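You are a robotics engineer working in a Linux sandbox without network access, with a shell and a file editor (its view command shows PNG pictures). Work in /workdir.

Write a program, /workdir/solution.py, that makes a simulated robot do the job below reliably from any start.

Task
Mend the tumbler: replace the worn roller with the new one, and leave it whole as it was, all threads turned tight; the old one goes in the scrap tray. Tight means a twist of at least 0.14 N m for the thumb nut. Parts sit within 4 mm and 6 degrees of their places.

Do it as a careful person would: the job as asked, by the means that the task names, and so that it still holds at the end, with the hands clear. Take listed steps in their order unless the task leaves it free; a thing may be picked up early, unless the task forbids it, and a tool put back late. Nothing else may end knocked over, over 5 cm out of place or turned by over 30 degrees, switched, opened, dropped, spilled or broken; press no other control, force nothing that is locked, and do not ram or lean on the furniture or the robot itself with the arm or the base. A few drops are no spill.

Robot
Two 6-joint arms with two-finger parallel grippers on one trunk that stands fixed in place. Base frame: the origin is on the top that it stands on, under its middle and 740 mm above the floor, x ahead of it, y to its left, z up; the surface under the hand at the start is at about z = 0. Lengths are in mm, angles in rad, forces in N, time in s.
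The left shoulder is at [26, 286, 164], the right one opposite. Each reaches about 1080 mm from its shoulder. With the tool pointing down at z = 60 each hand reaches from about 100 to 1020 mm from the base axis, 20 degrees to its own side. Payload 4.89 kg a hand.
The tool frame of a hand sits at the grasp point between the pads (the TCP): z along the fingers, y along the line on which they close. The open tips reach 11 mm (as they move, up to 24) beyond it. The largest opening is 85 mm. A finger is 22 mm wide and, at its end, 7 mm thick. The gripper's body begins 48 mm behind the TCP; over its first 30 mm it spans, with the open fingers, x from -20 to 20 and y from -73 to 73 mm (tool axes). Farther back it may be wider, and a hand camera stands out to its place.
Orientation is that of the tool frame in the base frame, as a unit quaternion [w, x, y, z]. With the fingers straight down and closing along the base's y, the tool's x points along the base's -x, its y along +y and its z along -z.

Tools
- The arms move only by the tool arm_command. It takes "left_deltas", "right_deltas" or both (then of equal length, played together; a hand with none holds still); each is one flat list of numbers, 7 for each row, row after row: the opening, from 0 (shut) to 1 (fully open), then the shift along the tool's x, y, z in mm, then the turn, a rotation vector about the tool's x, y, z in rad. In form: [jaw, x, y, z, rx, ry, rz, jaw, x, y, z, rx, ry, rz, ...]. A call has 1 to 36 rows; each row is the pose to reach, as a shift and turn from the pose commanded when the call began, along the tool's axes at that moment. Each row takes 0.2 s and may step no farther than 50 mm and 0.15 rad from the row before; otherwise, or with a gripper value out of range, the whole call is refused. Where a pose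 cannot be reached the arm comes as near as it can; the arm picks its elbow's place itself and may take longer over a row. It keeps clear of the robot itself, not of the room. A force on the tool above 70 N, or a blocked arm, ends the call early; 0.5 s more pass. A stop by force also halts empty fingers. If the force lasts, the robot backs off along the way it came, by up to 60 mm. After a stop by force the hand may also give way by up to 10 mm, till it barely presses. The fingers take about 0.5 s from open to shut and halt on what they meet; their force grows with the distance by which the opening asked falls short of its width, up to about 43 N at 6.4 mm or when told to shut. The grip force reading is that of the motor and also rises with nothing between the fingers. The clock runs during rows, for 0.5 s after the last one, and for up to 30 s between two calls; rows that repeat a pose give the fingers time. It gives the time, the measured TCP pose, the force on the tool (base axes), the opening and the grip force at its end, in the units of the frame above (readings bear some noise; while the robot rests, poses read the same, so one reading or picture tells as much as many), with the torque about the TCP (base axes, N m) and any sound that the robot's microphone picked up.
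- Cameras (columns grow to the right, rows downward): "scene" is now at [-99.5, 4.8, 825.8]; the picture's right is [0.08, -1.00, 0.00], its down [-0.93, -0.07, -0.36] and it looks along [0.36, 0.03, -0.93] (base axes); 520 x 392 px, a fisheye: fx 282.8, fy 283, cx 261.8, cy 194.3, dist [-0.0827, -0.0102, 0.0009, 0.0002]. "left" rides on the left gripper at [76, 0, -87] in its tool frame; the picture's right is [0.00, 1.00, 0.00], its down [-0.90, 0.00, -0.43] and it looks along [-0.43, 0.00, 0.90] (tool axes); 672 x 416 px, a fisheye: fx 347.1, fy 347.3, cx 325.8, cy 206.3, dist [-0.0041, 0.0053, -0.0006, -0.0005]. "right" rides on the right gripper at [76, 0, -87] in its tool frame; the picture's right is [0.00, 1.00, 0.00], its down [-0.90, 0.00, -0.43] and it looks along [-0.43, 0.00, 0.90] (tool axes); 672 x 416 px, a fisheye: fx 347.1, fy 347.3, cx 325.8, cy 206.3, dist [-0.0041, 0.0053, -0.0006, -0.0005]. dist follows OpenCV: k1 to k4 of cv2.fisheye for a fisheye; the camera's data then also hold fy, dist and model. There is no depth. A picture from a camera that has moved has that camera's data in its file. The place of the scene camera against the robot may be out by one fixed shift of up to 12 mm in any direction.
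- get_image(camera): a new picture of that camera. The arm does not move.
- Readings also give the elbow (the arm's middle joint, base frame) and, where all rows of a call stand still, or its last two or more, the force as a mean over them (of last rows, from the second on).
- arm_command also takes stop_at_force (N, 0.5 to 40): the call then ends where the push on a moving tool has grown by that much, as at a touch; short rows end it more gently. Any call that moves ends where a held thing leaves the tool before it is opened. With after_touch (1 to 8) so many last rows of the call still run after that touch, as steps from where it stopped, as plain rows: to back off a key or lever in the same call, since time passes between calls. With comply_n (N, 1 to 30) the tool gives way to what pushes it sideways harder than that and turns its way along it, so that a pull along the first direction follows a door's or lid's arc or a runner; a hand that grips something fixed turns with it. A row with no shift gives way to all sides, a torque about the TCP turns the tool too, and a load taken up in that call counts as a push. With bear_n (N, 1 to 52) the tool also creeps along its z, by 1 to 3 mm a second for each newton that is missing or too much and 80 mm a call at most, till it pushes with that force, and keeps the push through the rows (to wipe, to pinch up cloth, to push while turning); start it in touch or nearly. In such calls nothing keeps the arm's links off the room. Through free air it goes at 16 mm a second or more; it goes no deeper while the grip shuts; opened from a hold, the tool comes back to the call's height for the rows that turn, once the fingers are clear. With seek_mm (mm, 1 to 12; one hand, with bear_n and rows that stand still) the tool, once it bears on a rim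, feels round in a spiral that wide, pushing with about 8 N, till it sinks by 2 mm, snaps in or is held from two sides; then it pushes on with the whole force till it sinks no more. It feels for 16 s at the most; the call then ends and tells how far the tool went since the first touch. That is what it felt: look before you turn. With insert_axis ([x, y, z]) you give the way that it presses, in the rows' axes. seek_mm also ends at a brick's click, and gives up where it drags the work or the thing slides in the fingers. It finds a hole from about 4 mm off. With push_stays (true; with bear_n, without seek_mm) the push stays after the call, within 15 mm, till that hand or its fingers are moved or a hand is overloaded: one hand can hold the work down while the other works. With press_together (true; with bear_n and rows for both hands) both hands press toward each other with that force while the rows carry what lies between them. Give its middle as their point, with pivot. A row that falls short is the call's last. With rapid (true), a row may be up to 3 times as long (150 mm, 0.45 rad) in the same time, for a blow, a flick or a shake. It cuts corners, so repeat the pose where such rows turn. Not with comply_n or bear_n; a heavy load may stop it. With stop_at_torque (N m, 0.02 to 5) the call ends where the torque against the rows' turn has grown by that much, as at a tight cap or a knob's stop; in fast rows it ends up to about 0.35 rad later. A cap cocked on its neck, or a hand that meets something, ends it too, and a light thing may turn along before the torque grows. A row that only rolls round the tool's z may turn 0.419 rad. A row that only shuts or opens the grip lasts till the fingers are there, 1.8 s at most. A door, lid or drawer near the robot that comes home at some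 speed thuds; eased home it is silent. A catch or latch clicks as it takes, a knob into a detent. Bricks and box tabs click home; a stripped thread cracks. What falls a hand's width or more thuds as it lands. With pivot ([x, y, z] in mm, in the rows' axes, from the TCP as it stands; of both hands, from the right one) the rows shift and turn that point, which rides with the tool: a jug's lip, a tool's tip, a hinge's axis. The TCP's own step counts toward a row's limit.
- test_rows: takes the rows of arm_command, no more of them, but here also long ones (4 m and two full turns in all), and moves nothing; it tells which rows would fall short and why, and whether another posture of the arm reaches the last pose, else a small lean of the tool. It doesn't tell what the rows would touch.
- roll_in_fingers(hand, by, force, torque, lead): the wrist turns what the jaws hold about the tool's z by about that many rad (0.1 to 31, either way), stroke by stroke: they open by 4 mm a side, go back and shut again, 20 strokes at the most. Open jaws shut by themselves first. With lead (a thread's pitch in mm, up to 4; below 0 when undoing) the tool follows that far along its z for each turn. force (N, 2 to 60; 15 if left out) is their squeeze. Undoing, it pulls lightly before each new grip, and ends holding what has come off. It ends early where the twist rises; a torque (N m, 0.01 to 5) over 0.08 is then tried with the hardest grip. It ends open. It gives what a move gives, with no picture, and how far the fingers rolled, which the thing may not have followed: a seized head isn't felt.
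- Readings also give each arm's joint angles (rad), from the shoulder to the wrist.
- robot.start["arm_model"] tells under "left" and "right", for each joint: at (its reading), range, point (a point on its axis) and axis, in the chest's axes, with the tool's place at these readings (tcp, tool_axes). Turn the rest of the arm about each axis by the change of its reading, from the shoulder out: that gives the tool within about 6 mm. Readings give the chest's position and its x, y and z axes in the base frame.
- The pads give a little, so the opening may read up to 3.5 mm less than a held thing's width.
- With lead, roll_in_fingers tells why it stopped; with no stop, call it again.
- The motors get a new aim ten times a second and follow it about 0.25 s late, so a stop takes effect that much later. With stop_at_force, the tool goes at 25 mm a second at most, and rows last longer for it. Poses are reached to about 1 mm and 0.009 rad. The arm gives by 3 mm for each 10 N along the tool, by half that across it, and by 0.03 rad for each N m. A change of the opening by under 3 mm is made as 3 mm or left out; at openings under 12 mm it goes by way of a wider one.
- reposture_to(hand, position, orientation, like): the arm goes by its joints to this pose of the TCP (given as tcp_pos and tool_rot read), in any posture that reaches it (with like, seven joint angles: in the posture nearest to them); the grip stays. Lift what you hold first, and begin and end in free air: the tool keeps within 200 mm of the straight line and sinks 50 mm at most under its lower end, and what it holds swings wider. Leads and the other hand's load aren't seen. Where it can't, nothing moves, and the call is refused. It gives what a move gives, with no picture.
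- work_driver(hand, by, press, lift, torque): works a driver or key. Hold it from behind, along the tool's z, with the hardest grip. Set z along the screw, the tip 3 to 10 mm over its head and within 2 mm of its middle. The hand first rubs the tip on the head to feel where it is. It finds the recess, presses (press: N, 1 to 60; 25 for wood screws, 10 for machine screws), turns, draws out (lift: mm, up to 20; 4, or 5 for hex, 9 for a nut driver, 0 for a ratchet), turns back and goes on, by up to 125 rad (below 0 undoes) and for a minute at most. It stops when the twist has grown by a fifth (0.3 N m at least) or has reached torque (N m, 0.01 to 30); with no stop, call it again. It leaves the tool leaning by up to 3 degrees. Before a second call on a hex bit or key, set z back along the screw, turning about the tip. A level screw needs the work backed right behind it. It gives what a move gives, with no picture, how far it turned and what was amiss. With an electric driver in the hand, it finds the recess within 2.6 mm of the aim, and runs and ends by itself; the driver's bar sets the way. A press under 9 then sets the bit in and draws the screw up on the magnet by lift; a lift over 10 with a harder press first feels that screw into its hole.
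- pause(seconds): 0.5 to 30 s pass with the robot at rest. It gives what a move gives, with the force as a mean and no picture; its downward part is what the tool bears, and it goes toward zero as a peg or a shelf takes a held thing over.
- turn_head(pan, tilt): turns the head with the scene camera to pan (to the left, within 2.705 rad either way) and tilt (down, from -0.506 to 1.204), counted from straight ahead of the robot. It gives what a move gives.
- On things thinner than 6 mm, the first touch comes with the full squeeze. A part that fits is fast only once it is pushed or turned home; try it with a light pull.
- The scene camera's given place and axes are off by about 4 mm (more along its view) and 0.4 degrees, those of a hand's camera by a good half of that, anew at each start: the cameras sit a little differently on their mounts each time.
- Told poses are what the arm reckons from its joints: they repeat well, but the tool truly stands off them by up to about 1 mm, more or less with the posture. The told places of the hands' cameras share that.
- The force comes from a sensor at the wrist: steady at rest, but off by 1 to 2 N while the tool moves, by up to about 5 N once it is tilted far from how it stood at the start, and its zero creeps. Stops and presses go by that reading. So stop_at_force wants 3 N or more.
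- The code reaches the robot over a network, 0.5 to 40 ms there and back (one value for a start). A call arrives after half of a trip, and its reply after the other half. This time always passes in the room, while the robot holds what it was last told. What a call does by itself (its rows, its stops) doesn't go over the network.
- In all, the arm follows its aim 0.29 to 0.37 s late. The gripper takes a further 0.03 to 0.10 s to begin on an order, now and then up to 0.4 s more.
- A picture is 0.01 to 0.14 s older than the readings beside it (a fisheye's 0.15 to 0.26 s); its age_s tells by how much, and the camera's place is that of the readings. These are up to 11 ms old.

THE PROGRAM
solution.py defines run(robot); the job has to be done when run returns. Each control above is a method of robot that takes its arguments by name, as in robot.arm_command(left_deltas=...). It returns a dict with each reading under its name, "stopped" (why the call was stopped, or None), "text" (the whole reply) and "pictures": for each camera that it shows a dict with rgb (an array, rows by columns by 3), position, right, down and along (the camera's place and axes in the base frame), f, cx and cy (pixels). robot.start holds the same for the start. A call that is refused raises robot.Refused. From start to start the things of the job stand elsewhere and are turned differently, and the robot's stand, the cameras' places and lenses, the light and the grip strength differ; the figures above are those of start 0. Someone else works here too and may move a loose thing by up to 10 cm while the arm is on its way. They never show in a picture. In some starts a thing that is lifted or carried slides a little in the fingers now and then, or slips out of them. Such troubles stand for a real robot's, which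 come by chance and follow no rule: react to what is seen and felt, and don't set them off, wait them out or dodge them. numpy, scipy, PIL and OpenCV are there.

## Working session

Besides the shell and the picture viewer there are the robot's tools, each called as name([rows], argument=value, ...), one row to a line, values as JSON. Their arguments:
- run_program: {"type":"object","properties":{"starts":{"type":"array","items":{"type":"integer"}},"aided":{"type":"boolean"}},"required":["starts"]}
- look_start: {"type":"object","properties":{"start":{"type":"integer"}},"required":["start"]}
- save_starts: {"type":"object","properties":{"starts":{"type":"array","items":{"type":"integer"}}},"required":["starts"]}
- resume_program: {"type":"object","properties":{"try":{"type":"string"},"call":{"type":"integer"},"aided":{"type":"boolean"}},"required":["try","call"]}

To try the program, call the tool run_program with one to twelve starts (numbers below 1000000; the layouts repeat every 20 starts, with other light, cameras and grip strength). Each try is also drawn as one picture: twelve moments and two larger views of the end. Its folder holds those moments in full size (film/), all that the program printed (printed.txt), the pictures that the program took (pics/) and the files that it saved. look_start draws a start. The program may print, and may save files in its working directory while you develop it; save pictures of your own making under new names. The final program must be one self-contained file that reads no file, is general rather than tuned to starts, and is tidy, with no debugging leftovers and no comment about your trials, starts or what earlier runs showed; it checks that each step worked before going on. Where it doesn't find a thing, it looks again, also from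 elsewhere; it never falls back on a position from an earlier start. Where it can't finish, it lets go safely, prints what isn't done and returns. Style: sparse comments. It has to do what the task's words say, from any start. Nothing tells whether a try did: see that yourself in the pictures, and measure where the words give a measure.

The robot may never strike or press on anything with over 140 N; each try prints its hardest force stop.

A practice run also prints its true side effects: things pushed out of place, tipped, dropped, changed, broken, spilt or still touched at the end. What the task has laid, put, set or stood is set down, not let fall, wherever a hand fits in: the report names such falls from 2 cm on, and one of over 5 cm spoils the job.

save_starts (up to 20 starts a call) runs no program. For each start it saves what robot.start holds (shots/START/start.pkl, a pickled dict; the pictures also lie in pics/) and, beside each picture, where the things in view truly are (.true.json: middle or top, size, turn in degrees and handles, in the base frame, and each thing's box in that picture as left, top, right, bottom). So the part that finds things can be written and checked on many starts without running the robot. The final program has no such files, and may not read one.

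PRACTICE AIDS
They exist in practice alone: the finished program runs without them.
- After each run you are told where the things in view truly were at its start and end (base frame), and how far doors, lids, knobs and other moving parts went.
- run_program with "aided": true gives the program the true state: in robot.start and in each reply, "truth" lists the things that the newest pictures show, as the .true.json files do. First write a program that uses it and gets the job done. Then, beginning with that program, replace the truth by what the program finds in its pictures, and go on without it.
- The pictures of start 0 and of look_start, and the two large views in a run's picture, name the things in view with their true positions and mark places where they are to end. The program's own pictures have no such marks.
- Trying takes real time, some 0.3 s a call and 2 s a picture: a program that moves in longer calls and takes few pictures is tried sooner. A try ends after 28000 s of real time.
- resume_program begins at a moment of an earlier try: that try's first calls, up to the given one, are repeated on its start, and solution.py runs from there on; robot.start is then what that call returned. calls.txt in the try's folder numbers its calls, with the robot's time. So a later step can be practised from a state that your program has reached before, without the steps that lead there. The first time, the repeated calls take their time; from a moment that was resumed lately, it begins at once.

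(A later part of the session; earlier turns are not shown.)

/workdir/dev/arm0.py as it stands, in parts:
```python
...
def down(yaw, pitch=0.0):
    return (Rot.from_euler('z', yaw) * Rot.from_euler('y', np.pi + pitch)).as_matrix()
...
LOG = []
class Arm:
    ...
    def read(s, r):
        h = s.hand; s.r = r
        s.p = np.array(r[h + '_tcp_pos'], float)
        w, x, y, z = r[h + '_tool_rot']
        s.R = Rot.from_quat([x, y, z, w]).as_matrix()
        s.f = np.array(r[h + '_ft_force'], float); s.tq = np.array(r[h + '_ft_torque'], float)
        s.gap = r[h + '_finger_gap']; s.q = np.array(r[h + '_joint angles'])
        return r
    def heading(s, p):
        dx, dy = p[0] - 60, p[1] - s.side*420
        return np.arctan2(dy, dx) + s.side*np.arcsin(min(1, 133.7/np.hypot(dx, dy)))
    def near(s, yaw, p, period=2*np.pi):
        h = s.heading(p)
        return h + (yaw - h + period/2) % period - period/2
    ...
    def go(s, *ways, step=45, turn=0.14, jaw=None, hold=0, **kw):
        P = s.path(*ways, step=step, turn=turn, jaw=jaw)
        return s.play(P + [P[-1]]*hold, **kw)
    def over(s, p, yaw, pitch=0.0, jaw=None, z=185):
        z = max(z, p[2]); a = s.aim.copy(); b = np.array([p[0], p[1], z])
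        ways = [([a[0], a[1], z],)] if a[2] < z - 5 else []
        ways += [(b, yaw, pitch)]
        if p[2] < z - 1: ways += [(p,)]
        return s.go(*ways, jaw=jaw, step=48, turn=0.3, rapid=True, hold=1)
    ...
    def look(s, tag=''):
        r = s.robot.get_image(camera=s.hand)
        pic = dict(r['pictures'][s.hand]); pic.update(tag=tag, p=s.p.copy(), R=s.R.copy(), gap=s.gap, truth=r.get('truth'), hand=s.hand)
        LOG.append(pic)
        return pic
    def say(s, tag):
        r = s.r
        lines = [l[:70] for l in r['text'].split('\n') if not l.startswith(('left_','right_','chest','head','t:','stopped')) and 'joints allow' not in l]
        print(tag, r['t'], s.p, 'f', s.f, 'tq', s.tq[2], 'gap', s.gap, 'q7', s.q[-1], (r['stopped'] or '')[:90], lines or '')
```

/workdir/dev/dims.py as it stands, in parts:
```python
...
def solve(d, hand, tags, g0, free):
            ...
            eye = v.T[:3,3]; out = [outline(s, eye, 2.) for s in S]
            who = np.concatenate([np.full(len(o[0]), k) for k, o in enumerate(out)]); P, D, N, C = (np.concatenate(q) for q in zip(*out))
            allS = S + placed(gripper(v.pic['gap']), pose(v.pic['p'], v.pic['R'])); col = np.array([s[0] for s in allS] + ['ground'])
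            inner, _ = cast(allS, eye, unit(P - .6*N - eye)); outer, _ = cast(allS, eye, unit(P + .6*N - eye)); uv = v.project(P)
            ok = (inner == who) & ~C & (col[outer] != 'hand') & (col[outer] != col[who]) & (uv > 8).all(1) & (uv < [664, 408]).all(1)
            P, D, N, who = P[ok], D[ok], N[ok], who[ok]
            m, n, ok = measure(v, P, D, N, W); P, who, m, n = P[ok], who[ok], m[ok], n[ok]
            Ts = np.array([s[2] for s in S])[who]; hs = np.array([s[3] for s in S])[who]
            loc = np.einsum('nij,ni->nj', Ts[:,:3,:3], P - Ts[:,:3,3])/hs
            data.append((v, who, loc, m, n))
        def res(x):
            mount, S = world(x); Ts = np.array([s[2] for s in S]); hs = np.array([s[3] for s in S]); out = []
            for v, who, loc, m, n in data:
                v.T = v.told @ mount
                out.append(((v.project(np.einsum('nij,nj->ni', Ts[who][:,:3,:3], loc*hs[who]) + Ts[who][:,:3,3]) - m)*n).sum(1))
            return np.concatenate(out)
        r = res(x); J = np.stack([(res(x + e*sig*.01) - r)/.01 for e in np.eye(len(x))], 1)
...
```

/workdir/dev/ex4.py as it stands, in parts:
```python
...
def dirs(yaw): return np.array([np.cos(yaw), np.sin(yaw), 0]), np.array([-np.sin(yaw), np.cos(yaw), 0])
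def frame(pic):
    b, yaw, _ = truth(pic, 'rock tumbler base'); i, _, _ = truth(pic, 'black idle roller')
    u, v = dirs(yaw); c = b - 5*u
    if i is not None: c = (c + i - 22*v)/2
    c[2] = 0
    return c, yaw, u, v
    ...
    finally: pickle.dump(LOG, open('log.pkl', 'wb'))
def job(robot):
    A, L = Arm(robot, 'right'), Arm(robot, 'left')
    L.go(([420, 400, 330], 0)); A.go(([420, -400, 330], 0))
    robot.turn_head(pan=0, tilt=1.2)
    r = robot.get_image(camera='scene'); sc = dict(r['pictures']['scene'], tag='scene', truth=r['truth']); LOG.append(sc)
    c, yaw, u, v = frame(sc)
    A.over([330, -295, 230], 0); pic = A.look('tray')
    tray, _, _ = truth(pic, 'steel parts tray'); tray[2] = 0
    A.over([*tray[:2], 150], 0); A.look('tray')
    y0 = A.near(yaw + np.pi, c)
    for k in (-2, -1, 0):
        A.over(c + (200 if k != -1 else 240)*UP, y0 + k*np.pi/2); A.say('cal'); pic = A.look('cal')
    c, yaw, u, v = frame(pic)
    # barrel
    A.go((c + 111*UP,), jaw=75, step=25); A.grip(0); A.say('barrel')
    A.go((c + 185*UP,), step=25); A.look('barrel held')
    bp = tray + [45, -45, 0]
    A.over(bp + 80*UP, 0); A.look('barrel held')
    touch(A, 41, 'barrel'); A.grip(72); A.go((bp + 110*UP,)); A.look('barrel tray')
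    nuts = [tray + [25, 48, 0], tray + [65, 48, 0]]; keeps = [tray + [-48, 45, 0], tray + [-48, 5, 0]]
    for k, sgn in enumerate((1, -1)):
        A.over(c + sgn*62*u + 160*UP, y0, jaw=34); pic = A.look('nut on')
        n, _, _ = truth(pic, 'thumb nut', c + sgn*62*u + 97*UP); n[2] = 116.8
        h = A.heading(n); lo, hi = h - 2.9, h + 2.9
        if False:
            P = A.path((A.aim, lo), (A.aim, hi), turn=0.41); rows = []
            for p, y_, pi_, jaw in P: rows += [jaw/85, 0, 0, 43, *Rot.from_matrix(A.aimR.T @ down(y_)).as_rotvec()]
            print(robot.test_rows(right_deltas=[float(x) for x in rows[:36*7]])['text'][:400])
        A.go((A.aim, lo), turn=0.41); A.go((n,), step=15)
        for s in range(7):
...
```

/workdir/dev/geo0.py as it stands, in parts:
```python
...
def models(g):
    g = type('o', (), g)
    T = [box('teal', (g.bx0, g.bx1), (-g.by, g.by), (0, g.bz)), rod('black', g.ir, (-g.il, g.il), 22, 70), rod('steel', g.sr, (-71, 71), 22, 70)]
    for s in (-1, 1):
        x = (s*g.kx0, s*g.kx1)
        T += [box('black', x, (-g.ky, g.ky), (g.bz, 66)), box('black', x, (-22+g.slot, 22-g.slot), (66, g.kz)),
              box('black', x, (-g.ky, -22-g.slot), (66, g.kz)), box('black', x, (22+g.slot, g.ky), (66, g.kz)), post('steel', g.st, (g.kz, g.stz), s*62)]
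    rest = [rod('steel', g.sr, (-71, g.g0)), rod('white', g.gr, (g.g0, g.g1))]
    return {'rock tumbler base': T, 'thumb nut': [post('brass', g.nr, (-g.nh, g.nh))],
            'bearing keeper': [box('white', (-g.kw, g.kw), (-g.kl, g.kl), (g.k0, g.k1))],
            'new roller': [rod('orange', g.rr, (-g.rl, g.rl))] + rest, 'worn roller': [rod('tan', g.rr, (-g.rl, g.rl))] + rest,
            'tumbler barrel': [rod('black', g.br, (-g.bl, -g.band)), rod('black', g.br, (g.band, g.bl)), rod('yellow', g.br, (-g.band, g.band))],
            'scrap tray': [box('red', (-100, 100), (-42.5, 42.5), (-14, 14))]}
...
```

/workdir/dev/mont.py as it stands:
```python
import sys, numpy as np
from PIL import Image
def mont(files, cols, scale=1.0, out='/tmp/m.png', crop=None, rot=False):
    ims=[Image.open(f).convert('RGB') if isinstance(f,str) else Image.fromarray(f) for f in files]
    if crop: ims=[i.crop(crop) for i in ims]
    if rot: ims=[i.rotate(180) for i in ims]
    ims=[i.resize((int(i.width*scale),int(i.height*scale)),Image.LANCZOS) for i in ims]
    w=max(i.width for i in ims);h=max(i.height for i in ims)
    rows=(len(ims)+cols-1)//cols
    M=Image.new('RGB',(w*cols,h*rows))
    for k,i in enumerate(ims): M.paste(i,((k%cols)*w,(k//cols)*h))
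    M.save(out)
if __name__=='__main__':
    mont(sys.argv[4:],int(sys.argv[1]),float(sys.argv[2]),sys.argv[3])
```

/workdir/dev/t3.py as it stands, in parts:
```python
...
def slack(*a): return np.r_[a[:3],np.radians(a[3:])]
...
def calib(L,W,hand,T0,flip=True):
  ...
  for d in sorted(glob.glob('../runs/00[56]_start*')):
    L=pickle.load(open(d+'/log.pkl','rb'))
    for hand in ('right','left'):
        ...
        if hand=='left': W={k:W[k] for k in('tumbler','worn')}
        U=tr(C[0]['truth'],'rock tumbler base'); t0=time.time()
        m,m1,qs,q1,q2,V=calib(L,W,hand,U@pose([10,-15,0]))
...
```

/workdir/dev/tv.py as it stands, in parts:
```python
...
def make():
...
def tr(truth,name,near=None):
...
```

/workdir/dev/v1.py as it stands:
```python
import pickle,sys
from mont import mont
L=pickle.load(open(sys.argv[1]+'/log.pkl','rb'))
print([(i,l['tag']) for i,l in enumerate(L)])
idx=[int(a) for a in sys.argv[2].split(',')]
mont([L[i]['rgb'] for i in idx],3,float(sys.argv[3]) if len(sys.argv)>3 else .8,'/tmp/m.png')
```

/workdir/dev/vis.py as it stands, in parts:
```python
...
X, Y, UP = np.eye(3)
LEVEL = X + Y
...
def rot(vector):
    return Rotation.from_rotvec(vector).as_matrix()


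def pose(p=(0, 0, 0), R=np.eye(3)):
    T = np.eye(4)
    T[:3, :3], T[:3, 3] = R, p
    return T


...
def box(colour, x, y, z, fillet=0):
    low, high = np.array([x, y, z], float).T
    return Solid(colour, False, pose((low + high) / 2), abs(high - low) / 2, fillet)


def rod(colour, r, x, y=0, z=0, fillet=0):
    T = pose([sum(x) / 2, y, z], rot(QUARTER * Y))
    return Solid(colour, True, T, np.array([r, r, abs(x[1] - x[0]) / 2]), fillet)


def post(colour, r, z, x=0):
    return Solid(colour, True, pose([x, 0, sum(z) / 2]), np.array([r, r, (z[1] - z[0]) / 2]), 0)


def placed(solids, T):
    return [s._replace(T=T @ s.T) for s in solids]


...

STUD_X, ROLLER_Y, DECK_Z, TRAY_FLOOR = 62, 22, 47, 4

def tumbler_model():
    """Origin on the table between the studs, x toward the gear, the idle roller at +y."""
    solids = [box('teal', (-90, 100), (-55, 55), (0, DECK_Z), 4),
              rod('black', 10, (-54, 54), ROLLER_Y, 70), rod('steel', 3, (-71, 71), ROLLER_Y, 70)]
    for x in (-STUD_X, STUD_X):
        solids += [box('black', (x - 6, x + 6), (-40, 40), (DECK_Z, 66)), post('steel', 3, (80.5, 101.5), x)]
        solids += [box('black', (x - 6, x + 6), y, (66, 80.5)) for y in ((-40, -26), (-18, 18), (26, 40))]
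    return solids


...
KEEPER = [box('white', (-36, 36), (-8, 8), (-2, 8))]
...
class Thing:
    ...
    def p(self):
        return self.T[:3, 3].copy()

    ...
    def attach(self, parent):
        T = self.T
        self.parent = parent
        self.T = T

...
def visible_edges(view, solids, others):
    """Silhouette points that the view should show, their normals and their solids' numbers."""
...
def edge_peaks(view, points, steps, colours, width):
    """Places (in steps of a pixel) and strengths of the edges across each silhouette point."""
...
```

```bash
cd /workdir/dev; cat > dims2.py <<'E'
from tv import *
import sys
G=dict(bx0=-90,bx1=100,by=55,bz0=0,bz=47,bf=4,ir=10,il=54,iz=70,sr=3,sl=71,k0=56,k1=68,ky=40,kz=80.5,slot=4,st=3,stz=101.5,
       nr=10.4,n0=91,n1=103,kw=8,kl=36,kb=81,kt=91,rr=10,rl=54,g0=71.5,g1=80.5,gr=15,br=28,bl=42,bb=12,bbr=28,bfi=4)
def models(g):
    g=type('o',(),g)
    T=[box('teal',(g.bx0,g.bx1),(-g.by,g.by),(g.bz0,g.bz),g.bf),rod('black',g.ir,(-g.il,g.il),22,g.iz),rod('steel',g.sr,(-g.sl,g.sl),22,g.iz)]
    for s in(-1,1):
        x=(s*g.k0,s*g.k1)
        T+=[box('black',x,(-g.ky,g.ky),(g.bz,66)),post('steel',g.st,(g.kz,g.stz),62*s)]+[box('black',x,y,(66,g.kz)) for y in((-g.ky,-22-g.slot),(-22+g.slot,22-g.slot),(22+g.slot,g.ky))]
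    K=[box('white',(-g.kl,g.kl),(-g.kw,g.kw),(g.kb-83,g.kt-83))]+KEEPER[1:]
    N=[post('brass',g.nr,(g.n0-97,g.n1-97))]
    return dict(tumbler=T,keeper0=K,keeper1=K,nut0=N,nut1=N,worn=[rod('tan',g.rr,(-g.rl,g.rl)),rod('steel',g.sr,(-g.sl,g.g0)),rod('white',g.gr,(g.g0,g.g1))],
        barrel=[rod('black',g.br,(-g.bl,-g.bb),fillet=g.bfi),rod('black',g.br,(g.bb,g.bl),fillet=g.bfi),rod('yellow',g.bbr,(-g.bb,g.bb))])
from t3 import calib,slack
sets=[]
for d in sorted(glob.glob(sys.argv[1])):
    L=pickle.load(open(d+'/log.pkl','rb'))
    for hand in ('right','left'):
        C=[l for l in L if l.get('hand')==hand and l['tag']=='cal']
        if len(C)<3: continue
        W=make()
        if not any(t['name']=='thumb nut' and t['centre'][2]>80 for t in C[0]['truth']): W={k:W[k] for k in('tumbler','worn')}
        V=calib(L,W,hand,tr(C[0]['truth'],'rock tumbler base'))[-1]
        for k in W.values(): k.attach(None)
        sets.append((hand,W,V))
keys=list(G); g=dict(G); nd=len(keys)
SL=dict(tumbler=slack(3,3,.5,.03,.03,1),barrel=slack(3,.5,1,.2,.2,.5),worn=slack(1,.2,.2,.03,.03,.1),keeper0=slack(.4,.4,.01,.03,.03,2),keeper1=slack(.4,.4,.01,.03,.03,2),nut0=slack(.1,.1,.01,.01,.01,.01),nut1=slack(.1,.1,.01,.01,.01,.01))
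NOM={k:t.local for k,t in make().items()}
state=[None]*len(sets)
for it in range(6):
    M=models(g); dM=[models({**g,k:g[k]+.01}) for k in keys]
    Hs=np.eye(nd)/2**2; bs=-np.array([g[k]-G[k] for k in keys])/2**2; back=[]; res=[]
    for si,(hand,W,V) in enumerate(sets):
        names=list(W); n=6*len(names)+6
        if state[si] is None:
            m=V[0].mount; x=np.zeros(n); x[-6:]=np.r_[m[:3,3],Rotation.from_matrix(m[:3,:3]).as_rotvec()]; x[2]=W['tumbler'].p[2]
            state[si]=[x,pose(W['tumbler'].p*LEVEL,rot(W['tumbler'].yaw*UP))]
        x,T0=state[si]; tw=lambda v:pose(v[:3],rot(v[3:6]))
        B=T0@tw(x[:6]); Ts=[B]+[B@NOM[k]@tw(x[6*i:]) for i,k in enumerate(names) if i]
        S=[s for k,T in zip(names,Ts) for s in placed(M[k],T)]; bo=np.concatenate([[i]*len(M[k]) for i,k in enumerate(names)])
        dS=[[s for k,T in zip(names,Ts) for s in placed(m[k],T)] for m in dM]
        arr=lambda S:(np.array([s.T for s in S]),np.array([s.half-s.fillet for s in S]),np.array([s.fillet for s in S],float))
        A0=arr(S); dA=[arr(s) for s in dS]
        JJ,rr,ww=[],[],[]
        for v in V:
            v.mount=tw(x[-6:]); P,N,o=visible_edges(v,S,[]); eye=v.T[:3,3]; px=np.linalg.norm(P-eye,axis=1,keepdims=True)/v.focal[0]
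            pl,sh,inn,out=edge_peaks(v,P,px*N,np.array([s.colour for s in S])[o],5)
            sp=1.3 if it<3 else .8
            pull=sh*(.2+inn)*(1.2-out)*np.exp(-.5*(pl/sp)**2); mass=pull.sum(1)+1e-9; r=(pull*pl).sum(1)/mass; w=.25*mass/(mass+.15)/sp**2
            loc=np.einsum('nij,ni->nj',A0[0][o][:,:3,:3],P-A0[2][o,None]*N-A0[0][o][:,:3,3])/A0[1][o]
            f=lambda A:((np.einsum('nij,nj->ni',A[0][o][:,:3,:3],loc*A[1][o])+A[0][o][:,:3,3])*N).sum(1)+A[2][o]
            Jd=np.stack([(f(A)-f(A0))/.01 for A in dA],1)
            J=np.zeros((len(P),len(names)+1,6)); ax=v.T[:3,:3]; J[:,-1]=-np.c_[N@ax,np.cross(P-eye,N)@ax]
            for i,T in enumerate(Ts):
                m=(bo[o]==i)|(i==0); J[m,i]=np.c_[N@T[:3,:3],np.cross(P-T[:3,3],N)@T[:3,:3]][m]
            JJ.append(np.c_[J.reshape(len(P),-1),Jd]/px); rr.append(r); ww.append(w)
        J,r,w=map(np.concatenate,(JJ,rr,ww)); res.append(np.average(abs(r),weights=w))
        sig=np.concatenate([SL[k] for k in names]+[np.repeat([2,.004],3)])
        H=J.T@(J*w[:,None]); b=J.T@(w*r); A=H[:n,:n]+np.diag(sig**-2.); ba=b[:n]-x/sig**2; Ai=np.linalg.inv(A); C=H[:n,n:]
        Hs+=H[n:,n:]-C.T@Ai@C; bs+=b[n:]-C.T@Ai@ba; back.append((Ai,ba,C))
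    dg=np.linalg.solve(Hs,bs)
    for st,(Ai,ba,C) in zip(state,back): st[0]=st[0]+Ai@(ba-C@dg)
    for k,e in zip(keys,dg): g[k]+=e
    print(it,np.mean(res).round(3))
sd=np.sqrt(np.diag(np.linalg.inv(Hs)))
print(' '.join('%s=%.2f(%.2f)'%(k,g[k],s) for k,s in zip(keys,sd)))
np.set_printoptions(precision=2)
for h in('right','left'):
    Xs=np.array([np.r_[st[0][-6:-3],np.degrees(st[0][-3:]),st[0][2]] for st,s in zip(state,sets) if s[0]==h])
    if len(Xs): print(h,Xs.mean(0),Xs.std(0))
for k in ('barrel','worn','keeper0','keeper1'):
    Xs=np.array([st[0][6*list(s[1]).index(k):][:6] for st,s in zip(state,sets) if k in s[1]]); print(k,Xs.mean(0)[:3],Xs.std(0)[:3])
pickle.dump((g,[(s[0],st) for s,st in zip(sets,state)]),open('dims2.pkl','wb'))
E
time python dims2.py '../runs/00[56]_start*'
```

```text
0 0.641
1 0.485
2 0.475
3 0.44
4 0.414
5 0.404
bx0=-90.12(0.05) bx1=99.88(0.06) by=55.15(0.04) bz0=3.43(0.55) bz=51.32(0.15) bf=6.69(0.23) ir=9.78(0.02) il=53.78(0.09) iz=70.49(0.12) sr=2.61(0.03) sl=70.94(0.05) k0=55.92(0.04) k1=67.72(0.04) ky=39.66(0.03) kz=80.41(0.11) slot=3.68(0.03) st=3.13(0.02) stz=100.53(0.17) nr=10.26(0.03) n0=92.10(0.35) n1=102.43(0.17) kw=8.21(0.03) kl=36.30(0.05) kb=87.56(0.35) kt=91.02(0.16) rr=9.90(0.02) rl=53.65(0.05) g0=71.24(0.06) g1=80.35(0.06) gr=16.07(0.05) br=27.65(0.04) bl=39.44(0.07) bb=12.17(0.03) bbr=28.46(0.04) bfi=0.04(0.16)
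right [ 1.06 -0.18  0.34 -0.23  0.1   0.03  0.02] [1.41 1.36 2.65 0.1  0.08 0.04 0.17]
left [ 0.84 -1.23  0.8  -0.08  0.09  0.02  0.07] [1.1  1.35 1.9  0.13 0.11 0.06 0.12]
barrel [ 0.04 -0.04 -0.31] [0.15 0.05 0.15]
worn [ 0.14 -0.04  0.02] [0.32 0.07 0.11]
keeper0 [-0.12 -0.23 -0.  ] [0.05 0.12 0.  ]
keeper1 [-0.1   0.33  0.  ] [0.03 0.11 0.  ]
real	0m47.990s
user	1m2.267s
sys	0m1.158s
```

```bash
cd /workdir/dev; python - <<'E'
s=open('ex4.py').read()
head=s[:s.index('def job(robot):')]
open('ex6.py','w').write(head+'''def job(robot):
    A, L = Arm(robot, 'right'), Arm(robot, 'left')
    L.go(([420, 400, 330], 0)); A.go(([420, -400, 330], 0))
    robot.turn_head(pan=0, tilt=1.2)
    r = robot.get_image(camera='scene'); sc = dict(r['pictures']['scene'], tag='scene', truth=r['truth']); LOG.append(sc)
    c, yaw, u, v = frame(sc)
    for B in (A, L):
        y0 = B.near(yaw + np.pi/2, c, np.pi/2)
        ys = [y0 + k*np.pi/2 for k in (-2, -1, 0, 1, 2) if abs(y0 + k*np.pi/2 - B.heading(c)) < 3]
        B.over(c + 260*UP, ys[0])
        for y in ys:
            d = dirs(y)[0]
            for p, pitch in ((c + 260*UP + 30*d, 0), (c + 155*UP + 20*d, 0), (c + 190*UP + 30*d, -0.5), (c + 175*UP + 100*d, 0.6)):
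                if pitch and abs(y - B.heading(c)) > 2.5: continue
                ok = robot.test_rows(**{B.hand + '_deltas': [1.0, *map(float, B.aimR.T @ (p - B.aim)), *map(float, Rot.from_matrix(B.aimR.T @ down(y, pitch)).as_rotvec())]})
                if y == ys[0]: print({k: str(v)[:300] for k, v in ok.items() if k != 'truth'})
                B.go((p, y, pitch), hold=3); B.say('cal')
                if np.linalg.norm(B.p - p) > 3: B.aim, B.aimR = B.p.copy(), B.R.copy()
                B.look('cal')
            B.go((c + 260*UP, y, 0))
        B.over([420, 400*B.side, 330], 0)
''')
E
cat arm0.py ex6.py > ../solution.py
```

```text
(no output)
```

run_program(starts=[22,23,27,29,31], aided=true)

```text
start 22: the program ran to its end; ended at 100 s after 100 calls; force stops 0; side effects: none; picture: runs/008_start22/film.png
truly, at the start (base frame, mm): rock tumbler base middle [190.0, 2.0, 51.0], turned -66.0 degrees; black idle roller middle [208.0, 15.0, 70.0], turned -66.0 degrees; new roller middle [198.0, 231.0, 16.0], turned -44.0 degrees; bearing keeper middle [162.0, 63.0, 83.0], turned -66.0 degrees; bearing keeper middle [213.0, -50.0, 83.0], turned -66.0 degrees; tumbler barrel middle [188.0, 6.0, 101.0], turned -66.0 degrees; worn roller middle [170.0, -7.0, 70.0], turned -66.0 degrees; scrap tray top [351.0, 215.0, 4.0], turned -90.0 degrees; leaflet middle [559.0, -24.0, 133.0], turned -86.0 degrees; steel parts tray middle [301.0, -245.0, 7.0], turned -90.0 degrees; purple amethyst sprig middle [438.0, -440.0, 36.0], turned -90.0 degrees; orange carnelian sprig middle [377.0, -440.0, 36.0], turned -90.0 degrees; scrap tray middle [351.0, 215.0, 14.0], turned -90.0 degrees; label feeder middle [272.0, 665.0, 38.0], turned -90.0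 degrees; address label middle [232.0, 665.0, 75.0], turned -90.0 degrees
truly, at the end (base frame, mm): rock tumbler base middle [190.0, 2.0, 51.0], turned -66.0 degrees; black idle roller middle [208.0, 15.0, 70.0], turned -66.0 degrees; new roller middle [198.0, 231.0, 16.0], turned -44.0 degrees; bearing keeper middle [162.0, 63.0, 83.0], turned -66.0 degrees; bearing keeper middle [213.0, -50.0, 83.0], turned -66.0 degrees; tumbler barrel middle [188.0, 6.0, 101.0], turned -66.0 degrees; thumb nut middle [162.0, 63.0, 97.0], turned -66.0 degrees; thumb nut middle [213.0, -50.0, 97.0], turned -66.0 degrees; worn roller middle [170.0, -7.0, 70.0], turned -66.0 degrees; scrap tray top [351.0, 215.0, 4.0], turned -90.0 degrees; purple amethyst sprig middle [438.0, -440.0, 36.0], turned -90.0 degrees; orange carnelian sprig middle [377.0, -440.0, 36.0], turned -90.0 degrees; red garnet sprig middle [438.0, -500.0, 36.0], turned -90.0 degrees; green aventurine sprig middle [377.0, -500.0, 36.0], turned -90.0 degrees; orange carnelian sprig middle [316.0, -440.0, 36.0], turned -90.0 degrees; yellow citrine sprig middle [316.0, -500.0, 36.0], turned -90.0 degrees

start 23: the program ran to its end; ended at 112 s after 112 calls; force stops 0; side effects: none; picture: runs/008_start23/film.png
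truly, at the start (base frame, mm): rock tumbler base middle [278.0, -74.0, 51.0], turned -98.0 degrees; black idle roller middle [301.0, -73.0, 70.0], turned -98.0 degrees; new roller middle [78.0, 143.0, 12.0], turned 85.0 degrees; bearing keeper middle [287.0, -8.0, 83.0], turned -98.0 degrees; bearing keeper middle [271.0, -131.0, 83.0], turned -98.0 degrees; tumbler barrel middle [279.0, -69.0, 101.0], turned -98.0 degrees; thumb nut middle [287.0, -8.0, 97.0], turned -98.0 degrees; thumb nut middle [271.0, -131.0, 97.0], turned -98.0 degrees; worn roller middle [257.0, -71.0, 70.0], turned -98.0 degrees; scrap tray top [401.0, 165.0, 4.0], turned -90.0 degrees; leaflet middle [581.0, -61.0, 133.0], turned -87.0 degrees; steel parts tray middle [351.0, -295.0, 7.0], turned -90.0 degrees; purple amethyst sprig middle [488.0, -490.0, 36.0], turned -90.0 degrees; orange carnelian sprig middle [427.0, -490.0, 36.0], turned -90.0 degrees; orange carnelian sprig middle [366.0, -490.0, 36.0], turned -90.0 degrees; scrap tray middle [401.0, 165.0, 14.0], turned -90.0 degrees
truly, at the end (base frame, mm): rock tumbler base middle [278.0, -74.0, 51.0], turned -98.0 degrees; black idle roller middle [301.0, -73.0, 70.0], turned -98.0 degrees; new roller middle [78.0, 143.0, 12.0], turned 85.0 degrees; bearing keeper middle [287.0, -8.0, 83.0], turned -98.0 degrees; bearing keeper middle [271.0, -131.0, 83.0], turned -98.0 degrees; tumbler barrel middle [279.0, -69.0, 101.0], turned -98.0 degrees; thumb nut middle [287.0, -8.0, 97.0], turned -98.0 degrees; thumb nut middle [271.0, -131.0, 97.0], turned -98.0 degrees; worn roller middle [257.0, -71.0, 70.0], turned -98.0 degrees; scrap tray top [401.0, 165.0, 4.0], turned -90.0 degrees; orange carnelian sprig middle [427.0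, -490.0, 36.0], turned -90.0 degrees; orange carnelian sprig middle [366.0, -490.0, 36.0], turned -90.0 degrees; purple amethyst sprig middle [488.0, -490.0, 36.0], turned -90.0 degrees; green aventurine sprig middle [305.0, -490.0, 36.0], turned -90.0 degrees; green aventurine sprig middle [427.0, -550.0, 36.0], turned -90.0 degrees; yellow citrine sprig middle [366.0, -550.0, 36.0], turned -90.0 degrees

start 27: the program ran to its end; ended at 93 s after 93 calls; force stops 0; side effects: none; picture: runs/008_start27/film.png
truly, at the start (base frame, mm): rock tumbler base middle [238.0, -20.0, 51.0], turned -53.0 degrees; black idle roller middle [253.0, -3.0, 70.0], turned -53.0 degrees; new roller middle [267.0, 244.0, 12.0], turned 90.0 degrees; bearing keeper middle [198.0, 34.0, 83.0], turned -53.0 degrees; bearing keeper middle [272.0, -66.0, 83.0], turned -53.0 degrees; tumbler barrel middle [235.0, -16.0, 101.0], turned -53.0 degrees; thumb nut middle [198.0, 34.0, 97.0], turned -53.0 degrees; thumb nut middle [272.0, -66.0, 97.0], turned -53.0 degrees; worn roller middle [220.0, -33.0, 70.0], turned -53.0 degrees; scrap tray top [401.0, 165.0, 4.0], turned -90.0 degrees; leaflet middle [615.0, -107.0, 133.0], turned -88.0 degrees; scrap tray middle [401.0, 165.0, 14.0], turned -90.0 degrees; roller cradle middle [309.0, 197.0, 13.0], turned -88.0 degrees; steel parts tray middle [351.0, -295.0, 7.0], turned -90.0 degrees
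truly, at the end (base frame, mm): rock tumbler base middle [238.0, -20.0, 51.0], turned -53.0 degrees; black idle roller middle [253.0, -3.0, 70.0], turned -53.0 degrees; new roller middle [267.0, 244.0, 12.0], turned 90.0 degrees; bearing keeper middle [198.0, 34.0, 83.0], turned -53.0 degrees; bearing keeper middle [272.0, -66.0, 83.0], turned -53.0 degrees; tumbler barrel middle [235.0, -16.0, 101.0], turned -53.0 degrees; thumb nut middle [198.0, 34.0, 97.0], turned -53.0 degrees; thumb nut middle [272.0, -66.0, 97.0], turned -53.0 degrees; worn roller middle [220.0, -33.0, 70.0], turned -53.0 degrees; scrap tray top [401.0, 165.0, 4.0], turned -90.0 degrees; orange carnelian sprig middle [427.0, -490.0, 36.0], turned -90.0 degrees; orange carnelian sprig middle [366.0, -490.0, 36.0], turned -90.0 degrees; purple amethyst sprig middle [488.0, -490.0, 36.0], turned -90.0 degrees; green aventurine sprig middle [305.0, -490.0, 36.0], turned -90.0 degrees; green aventurine sprig middle [427.0, -550.0, 36.0], turned -90.0 degrees; yellow citrine sprig middle [366.0, -550.0, 36.0], turned -90.0 degrees

start 29: the program ran to its end; ended at 106 s after 106 calls; force stops 0; side effects: none; picture: runs/008_start29/film.png
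truly, at the start (base frame, mm): rock tumbler base middle [217.0, -13.0, 51.0], turned -89.0 degrees; black idle roller middle [239.0, -8.0, 70.0], turned -89.0 degrees; new roller middle [221.0, 187.0, 17.0], turned 161.0 degrees; bearing keeper middle [216.0, 54.0, 83.0], turned -89.0 degrees; bearing keeper middle [218.0, -70.0, 83.0], turned -89.0 degrees; tumbler barrel middle [217.0, -8.0, 101.0], turned -89.0 degrees; thumb nut middle [216.0, 54.0, 97.0], turned -89.0 degrees; thumb nut middle [218.0, -70.0, 97.0], turned -89.0 degrees; worn roller middle [195.0, -13.0, 70.0], turned -89.0 degrees; scrap tray top [416.0, 99.0, 4.0], turned 83.0 degrees; leaflet middle [615.0, -87.0, 133.0], turned -90.0 degrees; scrap tray middle [416.0, 99.0, 14.0], turned 83.0 degrees; steel parts tray middle [351.0, -295.0, 7.0], turned -90.0 degrees
truly, at the end (base frame, mm): rock tumbler base middle [217.0, -13.0, 51.0], turned -89.0 degrees; black idle roller middle [239.0, -8.0, 70.0], turned -89.0 degrees; new roller middle [221.0, 187.0, 17.0], turned 161.0 degrees; bearing keeper middle [216.0, 54.0, 83.0], turned -89.0 degrees; bearing keeper middle [218.0, -70.0, 83.0], turned -89.0 degrees; tumbler barrel middle [217.0, -8.0, 101.0], turned -89.0 degrees; thumb nut middle [216.0, 54.0, 97.0], turned -89.0 degrees; thumb nut middle [218.0, -70.0, 97.0], turned -89.0 degrees; worn roller middle [195.0, -13.0, 70.0], turned -89.0 degrees; scrap tray top [416.0, 99.0, 4.0], turned 83.0 degrees; orange carnelian sprig middle [427.0, -490.0, 36.0], turned -90.0 degrees; orange carnelian sprig middle [366.0, -490.0, 36.0], turned -90.0 degrees; purple amethyst sprig middle [488.0, -490.0, 36.0], turned -90.0 degrees; green aventurine sprig middle [305.0, -490.0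, 36.0], turned -90.0 degrees; green aventurine sprig middle [427.0, -550.0, 36.0], turned -90.0 degrees; yellow citrine sprig middle [366.0, -550.0, 36.0], turned -90.0 degrees

start 31: the program ran to its end; ended at 101 s after 100 calls; force stops 0; side effects: none; picture: runs/008_start31/film.png
truly, at the start (base frame, mm): rock tumbler base middle [197.0, -89.0, 51.0], turned -78.0 degrees; black idle roller middle [217.0, -80.0, 70.0], turned -78.0 degrees; new roller middle [161.0, 156.0, 12.0], turned 79.0 degrees; bearing keeper middle [183.0, -23.0, 83.0], turned -78.0 degrees; bearing keeper middle [208.0, -145.0, 83.0], turned -78.0 degrees; tumbler barrel middle [196.0, -84.0, 101.0], turned -78.0 degrees; worn roller middle [175.0, -93.0, 70.0], turned -78.0 degrees; scrap tray top [351.0, 165.0, 4.0], turned -90.0 degrees; leaflet middle [532.0, -53.0, 133.0], turned -86.0 degrees; purple amethyst sprig middle [438.0, -490.0, 36.0], turned -90.0 degrees; leaflet middle [580.0, -600.0, 133.0], turned -90.0 degrees; orange carnelian sprig middle [377.0, -490.0, 36.0], turned -90.0 degrees; red garnet sprig middle [438.0, -550.0, 36.0], turned -90.0 degrees; scrap tray middle [351.0, 165.0, 14.0], turned -90.0 degrees; green aventurine sprig middle [377.0, -550.0, 36.0], turned -90.0 degrees; orange carnelian sprig middle [316.0, -490.0, 36.0], turned -90.0 degrees
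truly, at the end (base frame, mm): rock tumbler base middle [197.0, -89.0, 51.0], turned -78.0 degrees; black idle roller middle [217.0, -80.0, 70.0], turned -78.0 degrees; new roller middle [161.0, 156.0, 12.0], turned 79.0 degrees; bearing keeper middle [183.0, -23.0, 83.0], turned -78.0 degrees; bearing keeper middle [208.0, -145.0, 83.0], turned -78.0 degrees; tumbler barrel middle [196.0, -84.0, 101.0], turned -78.0 degrees; thumb nut middle [183.0, -23.0, 97.0], turned -78.0 degrees; thumb nut middle [208.0, -145.0, 97.0], turned -78.0 degrees; worn roller middle [175.0, -93.0, 70.0], turned -78.0 degrees; scrap tray top [351.0, 165.0, 4.0], turned -90.0 degrees; purple amethyst sprig middle [438.0, -490.0, 36.0], turned -90.0 degrees; orange carnelian sprig middle [377.0, -490.0, 36.0], turned -90.0 degrees; orange carnelian sprig middle [316.0, -490.0, 36.0], turned -90.0 degrees; red garnet sprig middle [438.0, -550.0, 36.0], turned -90.0 degrees; green aventurine sprig middle [377.0, -550.0, 36.0], turned -90.0 degrees; yellow citrine sprig middle [316.0, -550.0, 36.0], turned -90.0 degrees
```

```bash
cd /workdir/dev; head -c 2500 ../runs/008_start22/out.txt; grep -c reach ../runs/008*/out.txt; python v1.py ../runs/008_start29 1,2,3,4,7,8,11,12,13 0.8 | cut -c1-100
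```

```text
{'stopped': 'None', 'text': 'every row is in reach', 'every row is in reach': '', 'pictures': '{}'}
cal 9.2 [200.5 -21.4 259.2] f [-0.1  1.2 -0.2] tq 0.01 gap 85.1 q7 2.061  
{'stopped': 'None', 'text': 'every row is in reach', 'every row is in reach': '', 'pictures': '{}'}
cal 11.1 [195.8 -12.4 155.6] f [ 0.1  1.5 -1.1] tq 0.01 gap 85.1 q7 2.082  
{'stopped': 'None', 'text': 'every row is in reach', 'every row is in reach': '', 'pictures': '{}'}
cal 13.2 [200.8 -21.2 190. ] f [-0.1  0.8 -1.9] tq 0.01 gap 85.1 q7 2.342  
{'stopped': 'None', 'text': 'every row is in reach', 'every row is in reach': '', 'pictures': '{}'}
cal 16.1 [228.5 -85.1 174.6] f [ 0.3  2.  -0.1] tq 0.06 gap 85.1 q7 1.428  
cal 21.6 [215.9  18.7 259.9] f [0.  0.3 0. ] tq 0.01 gap 85.1 q7 0.52  
cal 23.5 [206.   14.1 155.3] f [ 0.8  0.5 -0.7] tq 0.02 gap 85.1 q7 0.532  
cal 25.6 [215.1  18.9 190.2] f [ 1.1  0.5 -0.5] tq 0.02 gap 85.1 q7 0.62  
cal 28.5 [279.6  46.7 174.7] f [-0.4  1.5 -1.8] tq 0.11 gap 85.1 q7 0.297  
cal 34.0 [176.   33.9 259.9] f [ 0.9  0.  -0.9] tq 0.01 gap 85.1 q7 -0.958  
cal 35.9 [178.9  24.7 154.9] f [ 0.2  0.8 -0.5] tq 0.02 gap 85.1 q7 -0.974  
cal 38.0 [176.4  33.5 190. ] f [ 0.7  2.  -0.4] tq 0.07 gap 85.1 q7 -1.169  
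cal 40.3 [149.1  93.2 176.3] f [-0.4 -0.3 -0.6] tq 0.06 gap 85.1 q7 -0.632  ['right hand out of reach, approached as far as the arm can: row 8 (row ']
cal 45.7 [160.6  -5.9 259.9] f [ 0.1  0.7 -0.6] tq 0.01 gap 85.1 q7 -2.55  
cal 47.6 [169.7  -1.9 154.9] f [ 0.4  0.8 -0.7] tq 0.02 gap 85.1 q7 -2.562  
{'stopped': 'None', 'text': 'every row is in reach', 'every row is in reach': '', 'pictures': '{}'}
cal 57.1 [160.1  -5.2 260. ] f [0.3 0.4 0.3] tq 0.0 gap 85.1 q7 -1.698  
{'stopped': 'None', 'text': 'every row is in reach', 'every row is in reach': '', 'pictures': '{}'}
cal 59.0 [169.2  -0.9 155.1] f [-0.6 -0.2  0.9] tq 0.01 gap 85.1 q7 -1.721  
{'stopped': 'None', 'text': 'every row is in reach', 'every row is in reach': '', 'pictures': '{}'}
cal 61.1 [160.4  -5.7 190.4] f [ 2.4  1.6 -2.2] tq 0.03 gap 85.1 q7 -2.019  
{'stopped': 'None', 'text': "left hand would fall short: row 1 (row 1: the arm would meet the robot's body; short by 7.0 mm and 0.105 rad; no clear posture reaches the last pose from here; it does with the tool turned by [0.192, 0.087, 0.14] rad about the base axes)", 'left hand would fall short': "row 1 (row 1: the arm would meet the robot's body; short by 7.0 mm and 0.105 rad; no clear posture reaches the last pose from here; it d../runs/008_start22/out.txt:10
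../runs/008_start23/out.txt:8
../runs/008_start27/out.txt:8
../runs/008_start29/out.txt:10
../runs/008_start31/out.txt:10
[(0, 'scene'), (1, 'cal'), (2, 'cal'), (3, 'cal'), (4, 'cal'), (5, 'cal'), (6, 'cal'), (7, 'cal'), (
```

View /tmp/m.png

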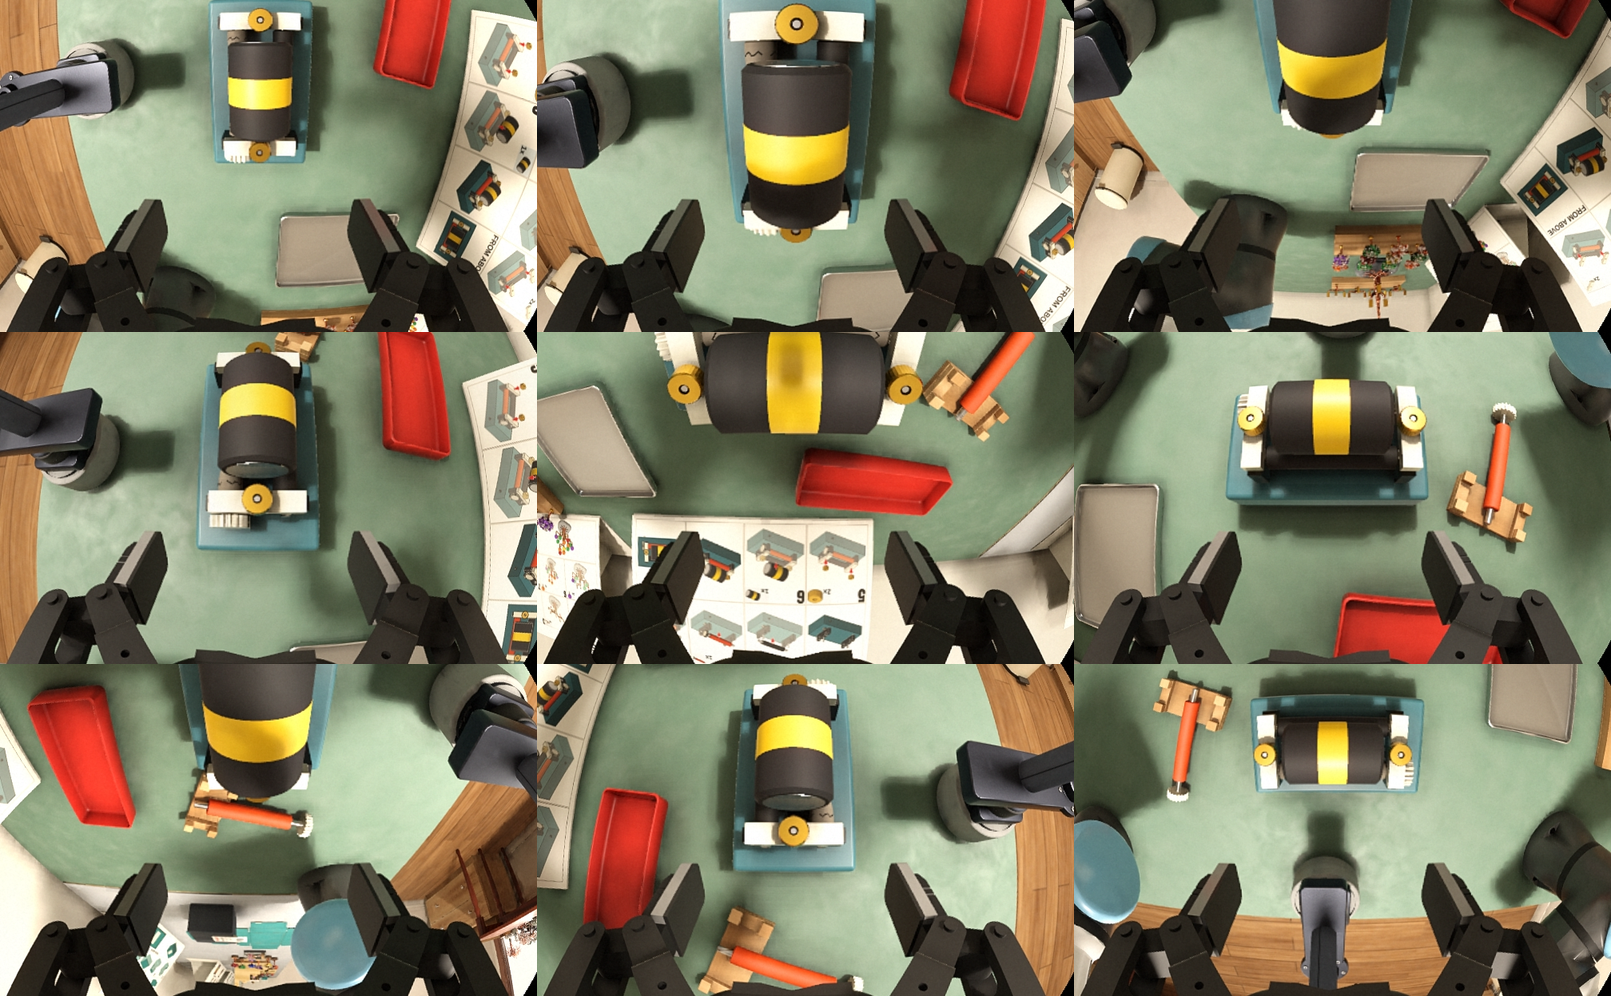

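```bash
cd /workdir/dev; sed -i 's/^STUD_X, ROLLER_Y, DECK_Z, TRAY_FLOOR = 62, 22, 47, 4/STUD_X, ROLLER_Y, DECK_Z, TRAY_FLOOR = 62, 22, 51, 4/; s/(0, DECK_Z), 4),/(0, DECK_Z), 6),/' vis.py; sed -i 's/bz=47,bf=4/bz=51,bf=6/; s/bl=42,bb=12,bbr=28,bfi=4/bl=40,bb=12,bbr=28,bfi=1/; s/range(6):$/range(8):/' dims2.py; time python dims2.py '../runs/008_start*'; cat > v2.py <<'E'
from tv import *
L=pickle.load(open('../runs/008_start29/log.pkl','rb'))
ims=[cv2.resize(L[8]['rgb'][30:240,170:470],None,fx=2.6,fy=2.6,interpolation=cv2.INTER_CUBIC),cv2.resize(L[4]['rgb'][80:290,170:470],None,fx=2.6,fy=2.6,interpolation=cv2.INTER_CUBIC)]
L=pickle.load(open('../runs/006_start2/log.pkl','rb'))
ims+=[cv2.resize(L[24]['rgb'][80:290,200:500],None,fx=2.6,fy=2.6,interpolation=cv2.INTER_CUBIC),cv2.resize(L[44]['rgb'][130:340,180:480],None,fx=2.6,fy=2.6,interpolation=cv2.INTER_CUBIC)]
mont(ims,2,1,'/tmp/m.png')
E
python v2.py
```

```text
0 0.588
1 0.458
2 0.453
3 0.424
4 0.404
5 0.391
6 0.384
7 0.381
bx0=-90.48(0.06) bx1=100.38(0.06) by=55.51(0.03) bz0=3.39(0.43) bz=51.80(0.19) bf=8.28(0.26) ir=10.01(0.04) il=53.87(0.05) iz=69.63(0.22) sr=2.80(0.17) sl=70.53(0.13) k0=55.97(0.05) k1=67.28(0.09) ky=39.63(0.03) kz=82.04(0.20) slot=3.21(0.18) st=3.00(2.00) stz=101.50(2.00) nr=10.28(0.02) n0=91.91(0.12) n1=102.89(0.10) kw=8.09(0.02) kl=36.12(0.02) kb=80.36(0.14) kt=91.51(0.10) rr=9.76(0.04) rl=53.72(0.04) g0=71.54(0.09) g1=80.40(0.06) gr=16.22(0.06) br=27.77(0.02) bl=39.03(0.03) bb=12.19(0.01) bbr=28.42(0.02) bfi=-0.35(0.06)
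right [ 0.67  0.62 -0.38 -0.2   0.15  0.07 -0.35] [1.   1.97 2.56 0.08 0.14 0.18 0.17]
left [ 0.28 -0.66  2.16 -0.15 -0.02  0.02 -0.38] [1.14 1.43 1.52 0.11 0.11 0.05 0.15]
barrel [-0.02 -0.03 -0.02] [0.04 0.06 0.04]
worn [ 0.05 -0.11 -0.06] [0.15 0.08 0.05]
keeper0 [-0.09 -0.17  0.  ] [0.07 0.03 0.  ]
keeper1 [-0.04  0.25 -0.  ] [0.07 0.08 0.  ]
real	1m17.009s
user	1m27.843s
sys	0m1.725s
```

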